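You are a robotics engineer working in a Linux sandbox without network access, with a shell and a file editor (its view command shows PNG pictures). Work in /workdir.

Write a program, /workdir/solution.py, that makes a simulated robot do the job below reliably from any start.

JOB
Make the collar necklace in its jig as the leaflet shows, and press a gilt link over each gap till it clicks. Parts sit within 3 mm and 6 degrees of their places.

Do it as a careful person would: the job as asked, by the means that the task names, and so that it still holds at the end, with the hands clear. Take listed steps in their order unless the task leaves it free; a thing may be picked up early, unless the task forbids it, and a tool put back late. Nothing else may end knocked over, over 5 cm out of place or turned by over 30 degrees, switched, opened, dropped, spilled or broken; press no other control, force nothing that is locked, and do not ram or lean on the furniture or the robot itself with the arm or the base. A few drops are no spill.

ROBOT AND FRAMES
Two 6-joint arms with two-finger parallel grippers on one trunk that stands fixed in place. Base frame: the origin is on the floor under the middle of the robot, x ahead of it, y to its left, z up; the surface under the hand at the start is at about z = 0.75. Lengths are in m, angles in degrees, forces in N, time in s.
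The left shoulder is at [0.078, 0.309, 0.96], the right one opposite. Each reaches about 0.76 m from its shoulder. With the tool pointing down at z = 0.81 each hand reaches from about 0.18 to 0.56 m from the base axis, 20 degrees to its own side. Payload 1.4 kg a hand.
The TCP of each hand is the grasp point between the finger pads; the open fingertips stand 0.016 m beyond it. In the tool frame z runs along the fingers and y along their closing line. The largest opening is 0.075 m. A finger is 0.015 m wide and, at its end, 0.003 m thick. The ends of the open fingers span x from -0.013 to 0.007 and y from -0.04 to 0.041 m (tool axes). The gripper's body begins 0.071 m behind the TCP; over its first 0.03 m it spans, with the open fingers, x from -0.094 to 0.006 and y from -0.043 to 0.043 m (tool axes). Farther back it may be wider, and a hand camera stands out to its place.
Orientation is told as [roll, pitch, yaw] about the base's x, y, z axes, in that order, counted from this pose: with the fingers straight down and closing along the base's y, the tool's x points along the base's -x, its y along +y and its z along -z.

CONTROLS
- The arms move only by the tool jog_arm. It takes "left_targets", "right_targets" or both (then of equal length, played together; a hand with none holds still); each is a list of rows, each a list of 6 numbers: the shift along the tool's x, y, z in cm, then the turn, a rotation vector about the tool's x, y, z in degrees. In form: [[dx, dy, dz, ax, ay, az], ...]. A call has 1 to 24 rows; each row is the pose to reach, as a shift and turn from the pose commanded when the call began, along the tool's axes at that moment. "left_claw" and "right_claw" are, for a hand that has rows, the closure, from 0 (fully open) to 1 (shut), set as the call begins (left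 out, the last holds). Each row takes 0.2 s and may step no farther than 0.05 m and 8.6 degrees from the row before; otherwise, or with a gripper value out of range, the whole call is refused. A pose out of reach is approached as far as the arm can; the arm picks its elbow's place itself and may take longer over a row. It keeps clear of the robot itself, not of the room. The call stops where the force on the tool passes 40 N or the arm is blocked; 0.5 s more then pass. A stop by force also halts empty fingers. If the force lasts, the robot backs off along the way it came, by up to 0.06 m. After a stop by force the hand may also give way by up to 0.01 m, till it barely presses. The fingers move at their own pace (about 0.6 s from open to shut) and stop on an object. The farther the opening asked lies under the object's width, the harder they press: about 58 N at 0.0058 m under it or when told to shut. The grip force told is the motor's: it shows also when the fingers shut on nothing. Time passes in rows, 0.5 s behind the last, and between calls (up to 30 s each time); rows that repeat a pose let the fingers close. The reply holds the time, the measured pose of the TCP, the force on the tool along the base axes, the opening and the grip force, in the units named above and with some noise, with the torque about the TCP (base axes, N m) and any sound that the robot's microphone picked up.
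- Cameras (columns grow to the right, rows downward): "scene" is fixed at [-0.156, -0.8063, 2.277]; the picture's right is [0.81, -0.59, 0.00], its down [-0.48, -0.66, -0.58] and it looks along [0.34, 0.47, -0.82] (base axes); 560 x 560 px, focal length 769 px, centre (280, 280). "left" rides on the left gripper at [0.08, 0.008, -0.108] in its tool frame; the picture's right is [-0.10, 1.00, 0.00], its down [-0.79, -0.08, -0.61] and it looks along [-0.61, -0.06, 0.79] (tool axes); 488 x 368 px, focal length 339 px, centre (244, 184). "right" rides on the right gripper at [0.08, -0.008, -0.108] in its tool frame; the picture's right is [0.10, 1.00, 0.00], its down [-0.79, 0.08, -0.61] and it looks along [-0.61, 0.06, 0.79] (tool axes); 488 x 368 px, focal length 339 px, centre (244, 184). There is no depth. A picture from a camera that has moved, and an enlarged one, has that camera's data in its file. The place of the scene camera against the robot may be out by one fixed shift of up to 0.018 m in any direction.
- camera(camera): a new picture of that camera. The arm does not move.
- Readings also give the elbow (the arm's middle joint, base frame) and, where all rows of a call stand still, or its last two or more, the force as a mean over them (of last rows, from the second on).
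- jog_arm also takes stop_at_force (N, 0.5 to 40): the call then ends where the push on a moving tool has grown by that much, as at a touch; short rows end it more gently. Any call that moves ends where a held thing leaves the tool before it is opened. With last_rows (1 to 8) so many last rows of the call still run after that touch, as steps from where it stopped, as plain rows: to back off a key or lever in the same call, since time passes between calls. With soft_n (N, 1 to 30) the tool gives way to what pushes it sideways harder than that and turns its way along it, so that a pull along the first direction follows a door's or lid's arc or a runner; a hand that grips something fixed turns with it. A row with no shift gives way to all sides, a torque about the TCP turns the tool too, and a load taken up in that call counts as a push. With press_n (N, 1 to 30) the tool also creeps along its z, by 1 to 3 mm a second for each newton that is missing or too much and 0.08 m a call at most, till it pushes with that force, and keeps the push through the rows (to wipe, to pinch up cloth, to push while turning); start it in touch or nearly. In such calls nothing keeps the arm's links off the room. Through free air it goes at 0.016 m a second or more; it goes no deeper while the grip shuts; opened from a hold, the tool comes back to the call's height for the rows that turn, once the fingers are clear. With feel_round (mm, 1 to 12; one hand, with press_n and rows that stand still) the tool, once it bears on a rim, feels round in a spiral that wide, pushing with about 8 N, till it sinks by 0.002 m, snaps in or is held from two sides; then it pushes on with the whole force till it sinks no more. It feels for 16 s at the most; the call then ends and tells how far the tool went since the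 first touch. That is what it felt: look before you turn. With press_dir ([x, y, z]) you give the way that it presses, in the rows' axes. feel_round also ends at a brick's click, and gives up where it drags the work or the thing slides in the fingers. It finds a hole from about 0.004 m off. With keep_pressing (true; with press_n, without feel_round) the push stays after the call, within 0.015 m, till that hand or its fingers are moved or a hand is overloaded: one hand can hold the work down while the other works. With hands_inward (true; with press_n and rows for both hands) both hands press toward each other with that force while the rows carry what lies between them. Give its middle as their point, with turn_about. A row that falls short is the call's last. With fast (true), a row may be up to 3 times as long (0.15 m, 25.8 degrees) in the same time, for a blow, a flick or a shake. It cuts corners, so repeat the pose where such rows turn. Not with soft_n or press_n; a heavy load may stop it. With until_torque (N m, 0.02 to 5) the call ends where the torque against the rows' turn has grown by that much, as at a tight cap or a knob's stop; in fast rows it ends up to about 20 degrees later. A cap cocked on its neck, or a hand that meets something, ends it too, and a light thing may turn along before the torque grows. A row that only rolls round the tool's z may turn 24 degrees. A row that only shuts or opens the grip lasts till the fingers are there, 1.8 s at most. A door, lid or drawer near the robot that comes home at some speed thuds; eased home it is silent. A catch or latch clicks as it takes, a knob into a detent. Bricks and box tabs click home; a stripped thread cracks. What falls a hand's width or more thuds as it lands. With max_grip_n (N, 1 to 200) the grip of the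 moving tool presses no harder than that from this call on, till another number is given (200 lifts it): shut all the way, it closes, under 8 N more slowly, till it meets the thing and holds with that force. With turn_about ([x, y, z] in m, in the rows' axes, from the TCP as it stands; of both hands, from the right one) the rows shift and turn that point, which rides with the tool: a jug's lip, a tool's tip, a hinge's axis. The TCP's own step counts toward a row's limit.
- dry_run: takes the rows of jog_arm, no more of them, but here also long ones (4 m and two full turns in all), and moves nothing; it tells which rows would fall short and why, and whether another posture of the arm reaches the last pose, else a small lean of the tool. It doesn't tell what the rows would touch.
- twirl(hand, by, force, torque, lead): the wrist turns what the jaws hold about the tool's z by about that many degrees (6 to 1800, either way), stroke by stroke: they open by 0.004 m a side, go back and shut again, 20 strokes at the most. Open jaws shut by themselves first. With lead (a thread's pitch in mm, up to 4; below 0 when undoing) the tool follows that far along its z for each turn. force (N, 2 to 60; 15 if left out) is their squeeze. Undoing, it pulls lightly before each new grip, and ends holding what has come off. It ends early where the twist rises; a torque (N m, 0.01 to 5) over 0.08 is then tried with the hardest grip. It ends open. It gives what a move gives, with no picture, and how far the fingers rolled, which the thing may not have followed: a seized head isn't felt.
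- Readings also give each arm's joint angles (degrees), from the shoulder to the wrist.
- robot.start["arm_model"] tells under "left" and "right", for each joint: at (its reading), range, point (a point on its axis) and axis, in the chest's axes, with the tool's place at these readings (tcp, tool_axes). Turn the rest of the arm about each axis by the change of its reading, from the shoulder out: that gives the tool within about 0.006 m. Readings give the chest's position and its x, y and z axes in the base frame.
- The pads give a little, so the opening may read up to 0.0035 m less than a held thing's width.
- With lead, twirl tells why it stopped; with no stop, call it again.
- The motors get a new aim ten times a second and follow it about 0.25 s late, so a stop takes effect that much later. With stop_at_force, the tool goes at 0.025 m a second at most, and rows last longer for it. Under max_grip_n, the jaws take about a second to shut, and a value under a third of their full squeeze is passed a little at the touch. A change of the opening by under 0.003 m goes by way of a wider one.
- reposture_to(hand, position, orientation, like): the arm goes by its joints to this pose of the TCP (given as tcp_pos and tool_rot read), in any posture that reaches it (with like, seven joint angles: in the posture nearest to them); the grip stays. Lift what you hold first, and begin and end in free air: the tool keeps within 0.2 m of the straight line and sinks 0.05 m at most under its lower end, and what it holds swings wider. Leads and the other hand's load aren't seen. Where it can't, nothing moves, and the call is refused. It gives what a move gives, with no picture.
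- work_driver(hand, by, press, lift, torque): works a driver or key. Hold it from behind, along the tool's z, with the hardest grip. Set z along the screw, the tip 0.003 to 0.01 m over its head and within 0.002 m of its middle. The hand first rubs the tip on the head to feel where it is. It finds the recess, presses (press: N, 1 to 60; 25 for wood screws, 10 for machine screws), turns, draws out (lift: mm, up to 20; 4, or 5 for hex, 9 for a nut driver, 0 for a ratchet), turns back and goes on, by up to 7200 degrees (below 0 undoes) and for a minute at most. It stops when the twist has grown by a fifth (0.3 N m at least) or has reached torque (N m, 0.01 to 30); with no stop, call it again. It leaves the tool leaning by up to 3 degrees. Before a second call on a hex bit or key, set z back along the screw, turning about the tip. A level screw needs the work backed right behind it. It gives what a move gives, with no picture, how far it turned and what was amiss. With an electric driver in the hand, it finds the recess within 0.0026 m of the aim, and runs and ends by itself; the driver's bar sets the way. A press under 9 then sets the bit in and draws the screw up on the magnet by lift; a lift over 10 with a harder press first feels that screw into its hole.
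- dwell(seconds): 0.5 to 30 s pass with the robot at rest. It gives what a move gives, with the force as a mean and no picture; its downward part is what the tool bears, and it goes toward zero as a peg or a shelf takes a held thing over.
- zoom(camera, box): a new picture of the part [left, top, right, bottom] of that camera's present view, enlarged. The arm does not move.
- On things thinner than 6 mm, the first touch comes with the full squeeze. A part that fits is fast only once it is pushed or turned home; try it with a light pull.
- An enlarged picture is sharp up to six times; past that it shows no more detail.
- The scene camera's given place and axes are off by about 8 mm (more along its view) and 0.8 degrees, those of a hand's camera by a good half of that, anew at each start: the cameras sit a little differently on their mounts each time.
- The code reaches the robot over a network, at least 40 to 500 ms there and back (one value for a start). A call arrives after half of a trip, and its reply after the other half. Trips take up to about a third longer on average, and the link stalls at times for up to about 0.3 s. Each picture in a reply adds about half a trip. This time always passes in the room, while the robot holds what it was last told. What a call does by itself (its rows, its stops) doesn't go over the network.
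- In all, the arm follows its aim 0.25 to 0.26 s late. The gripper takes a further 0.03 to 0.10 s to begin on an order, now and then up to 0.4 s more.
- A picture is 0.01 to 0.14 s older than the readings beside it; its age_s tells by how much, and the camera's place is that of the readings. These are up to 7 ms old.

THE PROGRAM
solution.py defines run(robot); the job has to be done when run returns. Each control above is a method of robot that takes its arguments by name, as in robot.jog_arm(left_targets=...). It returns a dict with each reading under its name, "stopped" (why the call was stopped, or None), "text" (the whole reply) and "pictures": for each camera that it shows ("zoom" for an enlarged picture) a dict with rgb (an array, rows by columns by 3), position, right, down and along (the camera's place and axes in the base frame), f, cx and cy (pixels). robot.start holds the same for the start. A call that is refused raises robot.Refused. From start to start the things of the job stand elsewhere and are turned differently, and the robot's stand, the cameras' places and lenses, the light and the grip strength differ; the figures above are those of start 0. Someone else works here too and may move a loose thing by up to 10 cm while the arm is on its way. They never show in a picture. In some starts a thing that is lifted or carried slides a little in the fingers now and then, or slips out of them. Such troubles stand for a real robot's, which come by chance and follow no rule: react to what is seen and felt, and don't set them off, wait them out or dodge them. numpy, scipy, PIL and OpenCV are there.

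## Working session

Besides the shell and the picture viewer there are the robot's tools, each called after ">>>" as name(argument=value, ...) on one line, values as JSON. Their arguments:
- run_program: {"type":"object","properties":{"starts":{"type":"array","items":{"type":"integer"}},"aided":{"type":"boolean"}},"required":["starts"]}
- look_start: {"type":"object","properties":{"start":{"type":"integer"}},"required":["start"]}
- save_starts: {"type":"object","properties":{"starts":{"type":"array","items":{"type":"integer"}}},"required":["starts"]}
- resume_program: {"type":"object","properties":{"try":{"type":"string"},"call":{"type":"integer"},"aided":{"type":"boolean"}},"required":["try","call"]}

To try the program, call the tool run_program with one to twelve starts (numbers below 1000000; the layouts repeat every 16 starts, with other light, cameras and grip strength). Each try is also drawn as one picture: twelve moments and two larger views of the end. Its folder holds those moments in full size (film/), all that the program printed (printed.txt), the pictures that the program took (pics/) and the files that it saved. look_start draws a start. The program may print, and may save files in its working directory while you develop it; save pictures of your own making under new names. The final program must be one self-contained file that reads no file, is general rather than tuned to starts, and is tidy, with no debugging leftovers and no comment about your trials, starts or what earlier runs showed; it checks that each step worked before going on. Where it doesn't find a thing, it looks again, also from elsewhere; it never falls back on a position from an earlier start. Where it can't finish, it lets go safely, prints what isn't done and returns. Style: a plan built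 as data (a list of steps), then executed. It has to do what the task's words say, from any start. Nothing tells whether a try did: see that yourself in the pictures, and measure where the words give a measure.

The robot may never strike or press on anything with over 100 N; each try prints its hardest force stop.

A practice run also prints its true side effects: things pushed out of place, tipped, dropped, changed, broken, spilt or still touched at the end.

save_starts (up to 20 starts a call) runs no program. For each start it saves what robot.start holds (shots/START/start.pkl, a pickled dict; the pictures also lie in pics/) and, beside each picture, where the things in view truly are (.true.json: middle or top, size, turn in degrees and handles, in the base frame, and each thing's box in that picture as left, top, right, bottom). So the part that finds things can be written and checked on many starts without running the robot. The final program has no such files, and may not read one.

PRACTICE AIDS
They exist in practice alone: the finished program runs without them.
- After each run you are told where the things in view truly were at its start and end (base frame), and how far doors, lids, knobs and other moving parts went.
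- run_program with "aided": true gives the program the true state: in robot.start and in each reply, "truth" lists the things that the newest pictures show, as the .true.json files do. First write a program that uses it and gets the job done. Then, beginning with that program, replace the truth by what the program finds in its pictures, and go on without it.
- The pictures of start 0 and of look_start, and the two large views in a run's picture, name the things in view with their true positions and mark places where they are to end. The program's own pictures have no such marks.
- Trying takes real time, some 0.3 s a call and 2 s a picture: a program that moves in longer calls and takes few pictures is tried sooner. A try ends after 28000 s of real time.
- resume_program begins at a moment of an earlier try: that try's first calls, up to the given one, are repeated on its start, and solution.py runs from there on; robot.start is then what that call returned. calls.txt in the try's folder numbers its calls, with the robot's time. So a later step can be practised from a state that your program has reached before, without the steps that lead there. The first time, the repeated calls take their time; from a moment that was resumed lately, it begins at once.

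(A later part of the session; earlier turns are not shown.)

```bash
cd /workdir; wc -l src/*.py; cat src/a_geom.py
```

```text
  270 src/a_geom.py
  303 src/b_vision.py
  132 src/c_room.py
  236 src/d_arm.py
  205 src/e_bench.py
  110 src/f_plan.py
  206 src/g_job.py
   65 src/z_dev.py
 1527 total
"""Makes the collar necklace in its jig: nine plaques into their pockets, nine links over the gaps.

All work is planned in the work frame: the base frame's height, but with its origin under the jig's
middle and the big pocket toward -x. Each arm learns where it stands in that frame from pictures of
the jig. Poses are 4 x 4 matrices, lengths are metres and angles are radians.
"""
import itertools
from collections import Counter, namedtuple

import cv2
import numpy as np
from numpy.linalg import inv, norm
from scipy.optimize import least_squares
from scipy.spatial.transform import Rotation

MM, DEG = 0.001, np.pi / 180
X, Y, Z = 0, 1, 2

# ---------------------------------------------------------------------------------------- the plan

Step = namedtuple('Step', 'action kind bearing', defaults=(None, None))

# The leaflet's order. Bearings are degrees round the jig's middle; the big pocket is at 180.
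PLAN = [
    Step('calibrate'),
    Step('survey'),
    Step('lay', 'white', 180),
    Step('lay', 'red', 140), Step('lay', 'red', -140),
    Step('lay', 'green', 100), Step('lay', 'green', -100),
    Step('lay', 'blue', 60), Step('lay', 'blue', -60),
    Step('lay', 'yellow', 20), Step('lay', 'yellow', -20),
    Step('survey'),
    *(Step('join', 'link', gap) for gap in (160, 120, 80, 40, 0, -40, -80, -120, -160)),
    Step('withdraw'),
]


class Setback(Exception):
    """An action did not turn out as meant; the step may be tried again."""


# ---------------------------------------------------------------------------------------- geometry

def turn(axis, angle):
    """Pose, or array of poses, turned about a coordinate axis."""
    angle = np.asarray(angle, float)
    pose = np.zeros(angle.shape + (4, 4)) + np.eye(4)
    i, j = (axis + 1) % 3, (axis + 2) % 3
    pose[..., i, i] = pose[..., j, j] = np.cos(angle)
    pose[..., j, i], pose[..., i, j] = np.sin(angle), -np.sin(angle)
    return pose


def shift(x=0.0, y=0.0, z=0.0):
    """Pose, or array of poses, shifted along the coordinate axes."""
    offset = np.stack(np.broadcast_arrays(x, y, z), -1)
    pose = np.zeros(offset.shape[:-1] + (4, 4)) + np.eye(4)
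    pose[..., :3, 3] = offset
    return pose


def carried(pose, points):
    """Points given in a pose's own frame, in the outer frame."""
    return points @ pose[..., :3, :3].swapaxes(-1, -2) + pose[..., None, :3, 3]


def nudged(pose, motion):
    """The pose shifted by motion[:3] and turned about its own origin by the vector motion[3:]."""
    result = shift(*(pose[:3, 3] + motion[:3]))
    result[:3, :3] = Rotation.from_rotvec(motion[3:6]).as_matrix() @ pose[:3, :3]
    return result


def motion_between(start, end):
    """The motion with which nudged() takes start to end."""
    spin = Rotation.from_matrix(end[:3, :3] @ start[:3, :3].T).as_rotvec()
    return np.r_[end[:3, 3] - start[:3, 3], spin]


def unit(vectors):
    return vectors / np.maximum(norm(vectors, axis=-1, keepdims=True), 1e-12)


def ramp(value, zero, one):
    return np.clip((value - zero) / (one - zero), 0, 1)


def grid(*axes):
    """Every combination of the given values, as one flat array for each axis."""
    return [a.ravel() for a in np.meshgrid(*axes, indexing='ij')]


def spread(along_mm, about_deg):
    """Standard deviations of a pose, from millimetres and degrees."""
    return np.r_[np.full(3, MM) * along_mm, np.full(3, DEG) * about_deg]


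def mirrored(half_mm):
    half = np.array(half_mm) * MM
    return np.r_[half, half[::-1] * [-1, 1]]


def rectangle(x0, x1, y0, y1):
    return np.array([[x0, y0], [x1, y0], [x1, y1], [x0, y1]])


def circle(radius, count=12):
    angle = np.arange(count) * 2 * np.pi / count
    return radius * np.c_[np.cos(angle), np.sin(angle)]


def widened(outline, margin):
    """A convex, anticlockwise outline with all its edges moved outward."""
    normal = unit(np.roll(outline, -1, 0) - outline)[:, ::-1] * [1, -1]
    before = np.roll(normal, 1, 0)
    return outline + margin * (normal + before) / (1 + (normal * before).sum(1))[:, None]


def level(outline, z):
    return np.c_[outline, np.full(len(outline), z)]


def along_edges(corners, pitch):
    """Points spread over the edges of a closed polygon, and the edge's direction at each."""
    edges = np.roll(corners, -1, 0) - corners
    ends = np.cumsum(norm(edges, axis=1))
    run = np.arange(pitch / 2, ends[-1], pitch)
    index = np.searchsorted(ends, run)
    direction = unit(edges)[index]
    return (corners + edges)[index] - direction * (ends[index] - run)[:, None], direction


# ----------------------------------------------------------------------------------------- the kit

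TABLE_Z, BOARD_Z, RAIL_Z, JIG_Z = 0.750, 0.758, 0.768, 0.770
JIG_RADIUS, RING_RADIUS = 0.126, 0.0617
RIM_HEIGHT = 3 * MM
RIM_SLOPE = np.array([(0.38, 0), (0.38, 1.6), (1.4, 2.6)]) * MM  # a rim's inner side: out from the plaque, and up
RIM_BACK = np.array([(3.35, 0), (3.35, 1.6), (3.35, 2.6)]) * MM
PLAQUE_HEIGHT = 10.8 * MM
HOLE_ACROSS, HOLE_OUT = 16.25 * MM, 13.2 * MM
LINK_SIZE, PEG_LENGTH, PEG_SPAN = np.array([29, 12, 9]) * MM, 8 * MM, 21.2 * MM
SLOT_XS, SLOT_YS = (-0.03, 0.03, 0.09), (-0.325, -0.155)
SMALL_OUTLINE = mirrored([(18.8, 0), (29.7, 30), (25.8, 33.95)])
BIG_OUTLINE = mirrored([(18.8, 0), (29.7, 30), (26.85, 46.85), (13.8, 56.85)])

# solids: convex point sets; top: corners of the sharp-edged top face, if there is one.
Shape = namedtuple('Shape', 'solids top size')


def plaque_shape(outline):
    """A plaque about its middle: y points away from the jig's middle, z out of the painted face."""
    size = np.r_[np.ptp(outline, axis=0), PLAQUE_HEIGHT]
    top = level(outline - [0, size[Y] / 2], PLAQUE_HEIGHT / 2)
    return Shape([np.r_[top, top * [1, 1, -1]]], top, size)


def link_shape():
    """A link about the middle of its bar: x runs along the bar, the pegs point to -z."""
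    rounding = 2.5 * MM
    ways = unit(np.array(grid(*[(-1, -0.5, -0.01, 0.01, 0.5, 1)] * 3)).T)
    bar = np.sign(ways) * (LINK_SIZE / 2 - rounding) + ways * rounding
    peg = np.vstack([level(circle(radius * MM), -LINK_SIZE[Z] / 2 - part * PEG_LENGTH)
                     for radius, part in ((1.8, 0), (2.0, 0.6), (0.6, 1))])
    return Shape([bar, peg + [PEG_SPAN / 2, 0, 0], peg - [PEG_SPAN / 2, 0, 0]], None, LINK_SIZE)


PAINTS = ('red', 'green', 'blue', 'yellow')
SHAPES = dict.fromkeys(PAINTS, plaque_shape(SMALL_OUTLINE))
SHAPES.update(white=plaque_shape(BIG_OUTLINE), link=link_shape())
POCKETS = {step.bearing: step.kind for step in PLAN if step.action == 'lay'}


def seat_of(kind, bearing):
    """Where a part belongs."""
    if kind == 'link':
        radius = (RING_RADIUS + HOLE_OUT) * np.cos(20 * DEG) + HOLE_ACROSS * np.sin(20 * DEG)
        height = PLAQUE_HEIGHT + LINK_SIZE[Z] / 2
    else:
        radius, height = RING_RADIUS + SHAPES[kind].size[Y] / 2, PLAQUE_HEIGHT / 2
    return turn(Z, (bearing - 90) * DEG) @ shift(0, radius, JIG_Z + height)


def pocket_outline(bearing):
    kind = POCKETS[bearing]
    return carried(seat_of(kind, bearing), SHAPES[kind].top)[:, :2]


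def rim_sections():
    """Cross sections of the pockets' rims over the jig's floor, and the rim's direction at each."""
    sections, directions = [], []
    for bearing in POCKETS:
        outline = level(pocket_outline(bearing), 0)
        for index, (a, b) in enumerate(zip(outline, np.roll(outline, -1, 0))):
            if index == len(outline) - 2 or norm(b - a) < 0.01:
                continue
            out = np.cross(unit(b - a), [0, 0, 1])
            back = RIM_BACK if index else RIM_SLOPE * [-1, 1] - [2 * a @ out, 0]  # neighbours' rims lie back to back
            for part in np.linspace(0.15, 0.85, int(norm(b - a) / 0.005)):
                sections.append([a + (b - a) * part + out * across + [0, 0, up] for across, up in np.r_[RIM_SLOPE, back]])
                directions.append(unit(b - a))
    return np.array(sections), np.array(directions)


RIMS, RIM_DIRECTIONS = rim_sections()
JIG = shift(z=JIG_Z)


# --------------------------------------------------------------------------------------- the robot

UPPER_ARM, FOREARM, FOREARM_BEND, WRIST_LINK, SHOULDER_OUT = 0.264, 0.25224, 13.76 * DEG, 0.07395, 0.02
TIP_FROM_TCP = shift(z=0.016)  # poses of the hand are those of the point between the fingers' ends
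TIP_FROM_WRIST = shift(0.044, 0, 0.1823)
JOINT_LOW = np.array([-135, -60, 27, -82, -80, -114]) * DEG
JOINT_HIGH = np.array([135, 112, 165, 82, 80, 114]) * DEG
WIDEST = 0.075

# Sections of a finger in mm: height over its end, back edge, front edge, thickness.
FINGER = np.array([(0, -5.5, 6, 2.2), (25, -30.5, 6, 7.2), (48, -55, 6, 15.5), (65, -96, 6, 22),
                   (87, -96, 6, 24)]) * MM


def arm_frames(joints):
    """Poses of upper arm, forearm, both wrist links, hand and tip, from the arm's own base."""
    q = np.moveaxis(joints, -1, 0)
    upper = turn(Z, q[0]) @ shift(SHOULDER_OUT) @ turn(Y, q[1])
    fore = upper @ shift(z=UPPER_ARM) @ turn(Y, q[2])
    pitch = fore @ shift(-FOREARM * np.sin(FOREARM_BEND), 0, FOREARM * np.cos(FOREARM_BEND)) @ turn(Y, q[3])
    wrist = pitch @ shift(z=WRIST_LINK) @ turn(X, q[4])
    hand = wrist @ turn(Z, q[5])
    return upper, fore, pitch, wrist, hand, hand @ TIP_FROM_WRIST


def arm_joints(tip):
    """The joint angles for poses of the tip; beyond the arm's reach the elbow is out of range."""
    x, y, z = np.moveaxis((tip @ inv(TIP_FROM_WRIST))[..., :3, 3], -1, 0)
    swing = np.arctan2(y, x)
    local = turn(Z, -swing) @ tip
    pitch = np.arctan2(local[..., 0, 2], local[..., 2, 2]) % (2 * np.pi)
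    side = -np.arcsin(local[..., 1, 2].clip(-1, 1))
    rest = turn(X, -side) @ turn(Y, -pitch) @ local
    out, up = np.hypot(x, y) - SHOULDER_OUT - WRIST_LINK * np.sin(pitch), z - WRIST_LINK * np.cos(pitch)
    cosine = ((out ** 2 + up ** 2 - UPPER_ARM ** 2 - FOREARM ** 2) / (2 * UPPER_ARM * FOREARM)).clip(-1, 1)
    bend = np.arccos(cosine)
    lift = np.arctan2(out, up) - np.arctan2(FOREARM * np.sin(bend), UPPER_ARM + FOREARM * cosine)
    elbow = bend + FOREARM_BEND
    roll = np.arctan2(rest[..., 1, 0], rest[..., 0, 0])
    return np.stack([swing, lift, elbow, pitch - lift - elbow, side, roll], -1)


def gravity_torques(joints):
    """Roughly what the arm's own weight puts on each joint but the first, in N m."""
    frames = arm_frames(joints)[:5]
    masses = ((1.47, (0, 0, 0.13)), (1.0, (-0.03, 0, 0.12)), (0.47, (0, 0, 0.06)), (0.4, (0, 0, 0)),
              (0.9, (0.009, 0, 0.071)))
    centres = [(mass, (frame @ shift(*centre))[..., :3, 3]) for frame, (mass, centre) in zip(frames, masses)]
    torques = []
    for index, (frame, axis) in enumerate(zip(frames, (Y, Y, Y, X, Z))):
        moment = sum(mass * (centre - frame[..., :3, 3]) for mass, centre in centres[index:])
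        torques.append((np.cross(moment, [0, 0, -9.81]) * frame[..., :3, axis]).sum(-1))
    return np.stack(torques, -1)


def finger_solids(opening, pieces=len(FINGER) - 1):
    """Convex pieces of both fingers, from their ends up."""
    return [np.array([(x, side * (opening / 2 + 0.2 * MM + y), -up) for up, back, front, thick in FINGER[i:i + 2]
                      for x in (back, front) for y in (0, thick)])
            for side in (-1, 1) for i in range(pieces)]
```

```bash
cd /workdir; cat src/b_vision.py
```

```text
# ------------------------------------------------------------------------------------------ seeing

class Shot:
    """A hand camera's picture; pose has x to the picture's right, y down it and z along the view."""

    def __init__(self, picture, tip, mount, opening, balance):
        self.rgb = cv2.GaussianBlur(np.float32(picture['rgb'] * balance), (0, 0), 0.6)
        self.focal, self.centre = picture['f'], np.array([picture['cx'], picture['cy']]) - 0.5
        self.tip, self.pose, self.opening = tip, tip @ mount, opening
        self.free = np.ones(self.rgb.shape[:2], np.float32)
        palm = np.array(grid((-0.02, 0.008), (-0.06, 0.06), (-0.085, -0.1))).T
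        self.blank(*(carried(tip, solid) for solid in finger_solids(opening) + [palm]))

    def blank(self, *solids):
        """Marks what convex solids cover as not to be looked at."""
        for solid in solids:
            corners = cv2.convexHull(self.project(solid).clip(-1e4, 1e4).round().astype(np.int32))
            cv2.fillConvexPoly(self.free, corners, 0)
            cv2.polylines(self.free, [corners], True, 0, int(self.focal / 110) + 1)

    @property
    def eye(self):
        return self.pose[:3, 3]

    def project(self, points):
        seen = (points - self.eye) @ self.pose[:3, :3]
        return seen[..., :2] / np.maximum(seen[..., 2:], MM) * self.focal + self.centre

    def ground(self, pixels, height):
        """Where the rays through pixels meet a level plane."""
        rays = (pixels - self.centre) / self.focal @ self.pose[:3, :2].T + self.pose[:3, 2]
        return self.eye + rays * (height - self.eye[Z]) / np.minimum(rays[..., 2:], -0.01)

    def scale(self, point):
        """Pixels a metre, at a point's distance."""
        return self.focal / max((point - self.eye) @ self.pose[:3, 2], 0.05)

    def across(self, points, directions):
        """Unit vectors in the picture at right angles to edges through the points."""
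        return unit(self.project(points + MM * directions) - self.project(points))[:, ::-1] * [1, -1]

    def sight_planes(self, pixels, normals):
        """Normals of the planes through the camera and through lines in the picture."""
        lean = (normals * (self.centre - pixels)).sum(1) / self.focal
        return unit(np.c_[normals, lean]) @ self.pose[:3, :3].T


def sample(image, pixels):
    pixels = np.float32(pixels)
    return cv2.remap(image, pixels[..., 0], pixels[..., 1], cv2.INTER_LINEAR)


def warmth(rgb):
    """High on the jig's pale wood and low on its rims, with or without a sheen."""
    return (rgb[..., 1] - 0.88 * rgb[..., 2]).clip(0) + 8


def likeness(kind, rgb):
    """How much colours look like those of a kind of thing, from 0 to 1."""
    hue, saturation, value = np.moveaxis(cv2.cvtColor(rgb, cv2.COLOR_RGB2HSV), -1, 0)
    saturation = saturation * value / (value + 8)
    if kind == 'white':
        return ramp(rgb.min(-1), 95, 150) * ramp(saturation, 0.26, 0.14)
    if kind == 'finger':
        return ramp(value, 170, 110) * ramp(rgb[..., 0] - rgb[..., 2], 45, 20)
    if kind == 'link':
        saturation = (rgb[..., 1] - rgb[..., 2]) / (rgb[..., 1] + 8)
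    middle, width, pale, full = {
        'red': (5, 14, 0.3, 0.5), 'green': (135, 28, 0.2, 0.4), 'blue': (238, 16, 0.25, 0.45),
        'yellow': (57, 12, 0.28, 0.48), 'link': (50, 17, 0.28, 0.46), 'wood': (35, 20, 0.1, 0.2)}[kind]
    return ramp(abs((hue - middle + 180) % 360 - 180), width + 7, width) * ramp(saturation, pale, full)


def surface_likeness(kind, rgb):
    """As likeness(), but white may lie in shadow and paint may be paled by a sheen."""
    if kind == 'white':
        return np.sqrt(ramp(rgb.min(-1), 45, 220)) * ramp(np.ptp(rgb, axis=-1) / (rgb.max(-1) + 8), 0.26, 0.14)
    if kind not in PAINTS:
        return likeness(kind, rgb)
    sheen = (rgb.min(-1, keepdims=True) - 90).clip(0) * (0.5 if kind == 'yellow' else 1)
    paled = np.maximum(likeness(kind, rgb - sheen), likeness('white', rgb) * (1 - likeness('wood', rgb)))
    return np.maximum(likeness(kind, rgb), paled)


def peak(scores, offsets):
    """For each row of scores: the offset of its highest value, between samples, and that value."""
    rows, best = np.arange(len(scores)), scores.argmax(1)
    inner = best.clip(1, len(offsets) - 2)
    before, top, after = (scores[rows, inner + k] for k in (-1, 0, 1))
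    between = ((after - before) / np.maximum(4 * top - 2 * before - 2 * after, 1e-6)).clip(-0.5, 0.5)
    return offsets[inner] + between * (offsets[1] - offsets[0]), top * (best == inner)


# points: on the model, in its own frame; planes: where the picture shows them; support: 0 to 1.
Edges = namedtuple('Edges', 'points planes support')
NO_EDGES = Edges(np.zeros((0, 3)), np.zeros((0, 3)), np.zeros(0))


class Fit(namedtuple('Fit', 'pose matched in_sight stiffness')):
    """A pose, with how many of the model's edge points the pictures bear out, of so many in sight."""

    @property
    def share(self):
        return self.matched / max(self.in_sight, 25)


def rim_edges(shot, pose, reach, hidden=None):
    """Finds the dark bands of the jig's rims within reach of where a pose of the jig puts them."""
    world = carried(pose, RIMS)
    pixels, normals = shot.project(world), shot.across(world[:, 0], RIM_DIRECTIONS @ pose[:3, :3].T)
    extent, rows = (pixels * normals[:, None]).sum(2), np.arange(len(RIMS))
    first, last = extent.argmin(1), extent.argmax(1)
    scale = shot.scale(pose[:3, 3])
    span, side = max(reach * scale, 2), max(0.7 * MM * scale, 0.8)
    offsets, step = np.arange(-span, span + 0.1, 0.5), normals[:, None]
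    falls, usable = [], 1
    for corner, out in ((first, -side * step), (last, side * step)):
        line = pixels[rows, corner][:, None] + offsets[:, None] * step
        beside, on = (warmth(sample(shot.rgb, line + way)) for way in (out, -out))
        falls.append((beside - on).clip(0) / beside.max(1, keepdims=True))
        usable = usable * likeness('wood', sample(shot.rgb, line + 2.5 * out)) * sample(shot.free, line)
    offset, strength = peak(2 * np.sqrt(falls[0] * falls[1]) * usable, offsets)
    middle = (pixels[rows, first] + pixels[rows, last]) / 2
    keep = sample(shot.free, middle[None])[0] > 0.99
    if hidden:
        keep &= ~hidden(world.mean(1), shot.eye)
    planes = shot.sight_planes(middle + offset[:, None] * normals, normals)
    return Edges((RIMS[rows, first] + RIMS[rows, last])[keep] / 2, planes[keep], ramp(strength, 0.1, 0.25)[keep])


def outline_probes(shot, shape, pose):
    """Points on a shape's outline and top edges, their outward ways in the picture, and which are creases."""
    solids = [carried(pose, solid) for solid in shape.solids]
    loops = [solid[cv2.convexHull(np.float32(shot.project(solid)), returnPoints=False)[:, 0]] for solid in solids]
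    borders = [np.float32(shot.project(loop)) for loop in loops]
    probes = []
    for loop in loops + ([] if shape.top is None else [carried(pose, shape.top)]):
        crease = len(probes) == len(loops)
        points, directions = along_edges(loop, 1.5 * MM)
        pixels, normals = shot.project(points), shot.across(points, directions)
        normals *= np.sign(((pixels - pixels.mean(0)) * normals).sum(1))[:, None]
        beyond = pixels + normals * 0.8 * MM * shot.scale(points[0])
        inside = np.array([any(cv2.pointPolygonTest(border, tuple(p), False) > 0 for border in borders)
                           for p in beyond])
        probes.append(np.c_[points, normals, inside][inside == crease])
    probes = np.vstack(probes)
    return probes[:, :3], probes[:, 3:5], probes[:, 5] > 0


def outline_edges(shot, pose, reach, kind, shape, hidden=None):
    """Finds the edges of a thing within reach of where a pose of it puts them."""
    points, normals, crease = outline_probes(shot, shape, pose)
    pixels, scale = shot.project(points), shot.scale(pose[:3, 3])
    keep = sample(shot.free, pixels[None])[0] > 0.99
    if hidden:
        keep &= ~hidden(points, shot.eye)
    if not keep.any():
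        return NO_EDGES
    points, pixels, normals, crease = points[keep], pixels[keep], normals[keep], crease[keep]
    span, side = max(reach * scale, 1.5), max(0.7 * MM * scale, 1.5)
    offsets, out = np.arange(-span, span + 0.1, 0.5), normals[:, None]
    line = pixels[:, None] + offsets[:, None] * out
    inner, outer = (sample(shot.rgb, line + way * out) for way in (-0.9, 0.9))
    within, without = (sum(surface_likeness(kind, sample(shot.rgb, line + way * k * side * out)) for k in (1, 2)) / 2
                       for way in (-1, 1))
    without = np.maximum(without, 0.8 * surface_likeness(kind, sample(shot.rgb, line + 4 * side * out)))
    contrast = norm(inner - outer, axis=2) / (norm(inner + outer, axis=2).mean(1, keepdims=True) / 2 + 30)
    fitting = np.where(crease[:, None], within * (inner.sum(2) > outer.sum(2)), ramp(within - without, 0.05, 0.5))
    scores = contrast * fitting * (sample(shot.free, line + side * out) > 0.99)
    offset, strength = peak(scores * (1 - 0.5 * (offsets / span) ** 2), offsets)
    planes = shot.sight_planes(pixels + offset[:, None] * normals, normals)
    return Edges(carried(inv(pose), points), planes, ramp(strength, 0.03, 0.1))


def refine(guess, doubt, shots, find_edges, reaches_mm, prior=None):
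    """Moves a pose until its model's edges lie on those in the shots; doubt weighs the prior pose."""
    pose, prior = guess, guess if prior is None else prior
    for reach in np.array(reaches_mm) * MM:
        found = [find_edges(shot, pose, reach) for shot in shots]
        points, planes, support = (np.concatenate(column) for column in zip(*found))
        wanted = np.concatenate([edges.planes @ shot.eye for edges, shot in zip(found, shots)])
        for _ in range(3):
            world = carried(pose, points)
            miss = wanted - (planes * world).sum(1)
            slopes = np.c_[planes, np.cross(world - pose[:3, 3], planes)]
            weight = support / (1 + (2 * miss / reach) ** 2) ** 2 / (0.3 * MM + reach / 4) ** 2
            stiffness = slopes.T @ (slopes * weight[:, None]) + np.diag(doubt ** -2)
            pull = slopes.T @ (weight * miss) + motion_between(pose, prior) / doubt ** 2
            pose = nudged(pose, np.linalg.solve(stiffness, pull))
    return Fit(pose, (support * ramp(abs(miss), reach, reach / 3)).sum(), len(points), stiffness)


def fit_part(kind, guess, doubt, shots, reaches_mm=(5, 4, 3, 2, 1.3, 1), hidden=None, prior=None):
    def find_edges(shot, pose, reach):
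        return outline_edges(shot, pose, reach, kind, SHAPES[kind], hidden)
    return refine(guess, doubt, shots, find_edges, reaches_mm, prior)


def search_jig(shot, near, radius, yaws):
    """Seeks the rims' pattern round a pose, allowing for a camera that is some degrees off."""
    cell, half = 3 * MM, 44
    size = int(0.012 * shot.scale(near[:3, 3])) | 1
    dark = cv2.morphologyEx(np.log(warmth(shot.rgb)), cv2.MORPH_BLACKHAT, np.ones((size, size), np.uint8))
    wood = cv2.erode(cv2.blur(likeness('wood', shot.rgb), (5, 5)), np.ones((5, 5), np.uint8))
    dark = cv2.GaussianBlur(dark.clip(0, 0.5) * wood * shot.free, (0, 0), 2)
    patterns = []
    for yaw in yaws:
        pattern = np.zeros((2 * half + 1,) * 2, np.float32)
        spots = (carried(turn(Z, yaw), RIMS.mean(1)) / cell).round().astype(int) + half
        pattern[spots[:, X], spots[:, Y]] = 1
        patterns.append(cv2.GaussianBlur(pattern, (0, 0), 1) - cv2.GaussianBlur(pattern, (0, 0), 3))
    ticks = np.arange(-radius - half * cell, radius + half * cell, cell)
    plane = level(np.array(grid(ticks, ticks)).T, 0).reshape(len(ticks), len(ticks), 3)
    best, best_pose = -np.inf, near
    for rise, roll, pitch in itertools.product((-0.02, 0, 0.02), *[np.array([-6, -2, 2, 6]) * DEG] * 2):
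        pose = near @ shift(z=rise) @ turn(X, roll) @ turn(Y, pitch)
        flat = sample(dark, shot.project(carried(pose, plane)))
        for yaw, pattern in zip(yaws, patterns):
            _, score, _, (column, row) = cv2.minMaxLoc(cv2.matchTemplate(flat, pattern, cv2.TM_CCORR))
            if score > best:
                best, best_pose = score, pose @ shift(ticks[row + half], ticks[column + half]) @ turn(Z, yaw)
    return refine(best_pose, spread(30, 10), [shot], rim_edges, (10, 8, 6, 4, 2.5, 1.5, 1.2))


def resting_ways(kind):
    """The ways a part can lie on a level surface: for each, its poses at all yaws."""
    if kind != 'link':
        return [turn(Z, np.arange(0, 360, 10) * DEG) @ shift(z=PLAQUE_HEIGHT / 2)]
    return [turn(Z, np.arange(0, span, 12) * DEG) @ shift(z=height) @ turn(X, roll * DEG)
            for roll, span, height in ((0, 180, LINK_SIZE[Z] / 2 + PEG_LENGTH), (90, 180, LINK_SIZE[Y] / 2),
                                       (-90, 180, LINK_SIZE[Y] / 2), (180, 180, LINK_SIZE[Z] / 2))]


def best_overlay(kind, poses, shots):
    """Of poses that differ in yaw only, the one whose outline covers the kind's colour best, shifted there."""
    shape, middle = SHAPES[kind], poses[0, :3, 3]
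    moves = np.array(grid(np.arange(-18, 19, 1.5), np.arange(-18, 19, 1.5), np.arange(-9, 13, 3))).T * MM
    scores = np.zeros((len(poses), len(moves))) - abs(moves[:, Z]) / MM
    half = int(norm(shape.size) / 2 / MM) + 8
    for shot in shots:
        cell, centre = shot.scale(middle) * MM, shot.project(middle)
        spots = ((shot.project(middle + moves) - centre) / cell).round().astype(int)
        reach = abs(spots).max()
        pixels = centre + cell * np.dstack(np.meshgrid(*[np.arange(-reach - half, reach + half + 1)] * 2))
        evidence = (likeness(kind, sample(shot.rgb, pixels)) - 0.4) * sample(shot.free, pixels)
        for score, pose in zip(scores, poses):
            mask = np.zeros((2 * half + 1,) * 2, np.float32)
            for solid in [shape.top] if kind == 'white' else shape.solids:
                corners = (shot.project(carried(pose, solid)) - centre) / cell + half
                cv2.fillConvexPoly(mask, cv2.convexHull(corners.round().astype(np.int32)), 1)
            mask -= 0.3 * cv2.dilate(mask, np.ones((7, 7), np.uint8))
            match = cv2.matchTemplate(np.float32(evidence), mask, cv2.TM_CCORR)
            score += match[spots[:, 1] + reach, spots[:, 0] + reach]
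    which, move = np.unravel_index(scores.argmax(), scores.shape)
    return shift(*moves[move]) @ poses[which]


def recognise(kind, spot, shots, relief):
    """The pose of a part that lies near a spot of a surface, whichever way up."""
    def fitted(guess, tilt):
        return fit_part(kind, guess, spread(8, (tilt, tilt, 10)), shots, hidden=relief.hides)

    def merit(fit):
        points = carried(fit.pose, np.vstack(SHAPES[kind].solids))
        sunk = (relief.height(points[:, None] + level(circle(3 * MM, 6), 0)).min(1) - points[:, Z]).max()
        afloat = relief.gap(points, 3).min()
        return fit.matched - 0.5 * fit.in_sight - 30 * ramp(sunk, 2 * MM, 7 * MM) - 10 * ramp(afloat, 3 * MM, 8 * MM)

    flat = [fitted(best_overlay(kind, shift(*spot) @ poses, shots), 0.05) for poses in resting_ways(kind)]
    leaning = [fitted(nudged(fit.pose, np.r_[0, 0, 0, lean, 0]), 10) for fit in flat for lean in circle(12 * DEG, 4)]
    flat, leaning = max(flat, key=merit), max(leaning, key=merit)
    plainly = abs(leaning.pose[Z, :3]).max() < np.cos(5 * DEG) and merit(leaning) > merit(flat) + 0.05 * flat.in_sight
    return leaning if plainly else flat


def colour_share(kind, pose, shot, hidden):
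    """How much of a part's middle shows its colour in a shot; None where it is out of sight."""
    size = SHAPES[kind].size
    points = carried(pose, level(circle(0.42, 24) * size[:2], 0 if kind == 'link' else size[Z] / 2))
    pixels = shot.project(points)[None]
    seen = (sample(shot.free, pixels)[0] > 0.99) & ~hidden(points, shot.eye)
    return surface_likeness(kind, sample(shot.rgb, pixels))[0, seen].mean() if seen.mean() > 0.7 else None


def likely_spots(kind, shots, relief):
    """Places where the shots show a patch of a part's colour and size, the likeliest first."""
    cell = 2 * MM
    xs, ys = np.arange(-0.22, 0.26, cell), np.arange(-0.58, 0.58, cell)
    plane = level(np.array(grid(xs, ys)).T, RAIL_Z).reshape(len(xs), len(ys), 3)
    blur = np.sqrt(SHAPES[kind].size[:2].prod()) / cell / 3
    total, views = 0, 0
    for shot in shots:
        pixels = shot.project(plane).clip(-1e4, 1e4)
        patches = sample(np.float32(likeness(kind, shot.rgb) * shot.free), pixels)
        total += (cv2.GaussianBlur(patches, (0, 0), blur) - 1.2 * cv2.GaussianBlur(patches, (0, 0), 2.5 * blur)).clip(0)
        views += sample(shot.free, pixels)
    scores = np.float32(total / np.maximum(cv2.GaussianBlur(views, (0, 0), blur), 1))
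    peaks = (scores == cv2.dilate(scores, np.ones((11, 11), np.uint8))) & (scores > 0.08)
    peaks &= relief.height(plane) < 0.79
    note('spots', kind, sorted(np.c_[scores[peaks] * 100, plane[peaks][:, :2] / MM].astype(int).tolist())[::-1][:12])
    return plane[peaks][np.argsort(-scores[peaks])]
```

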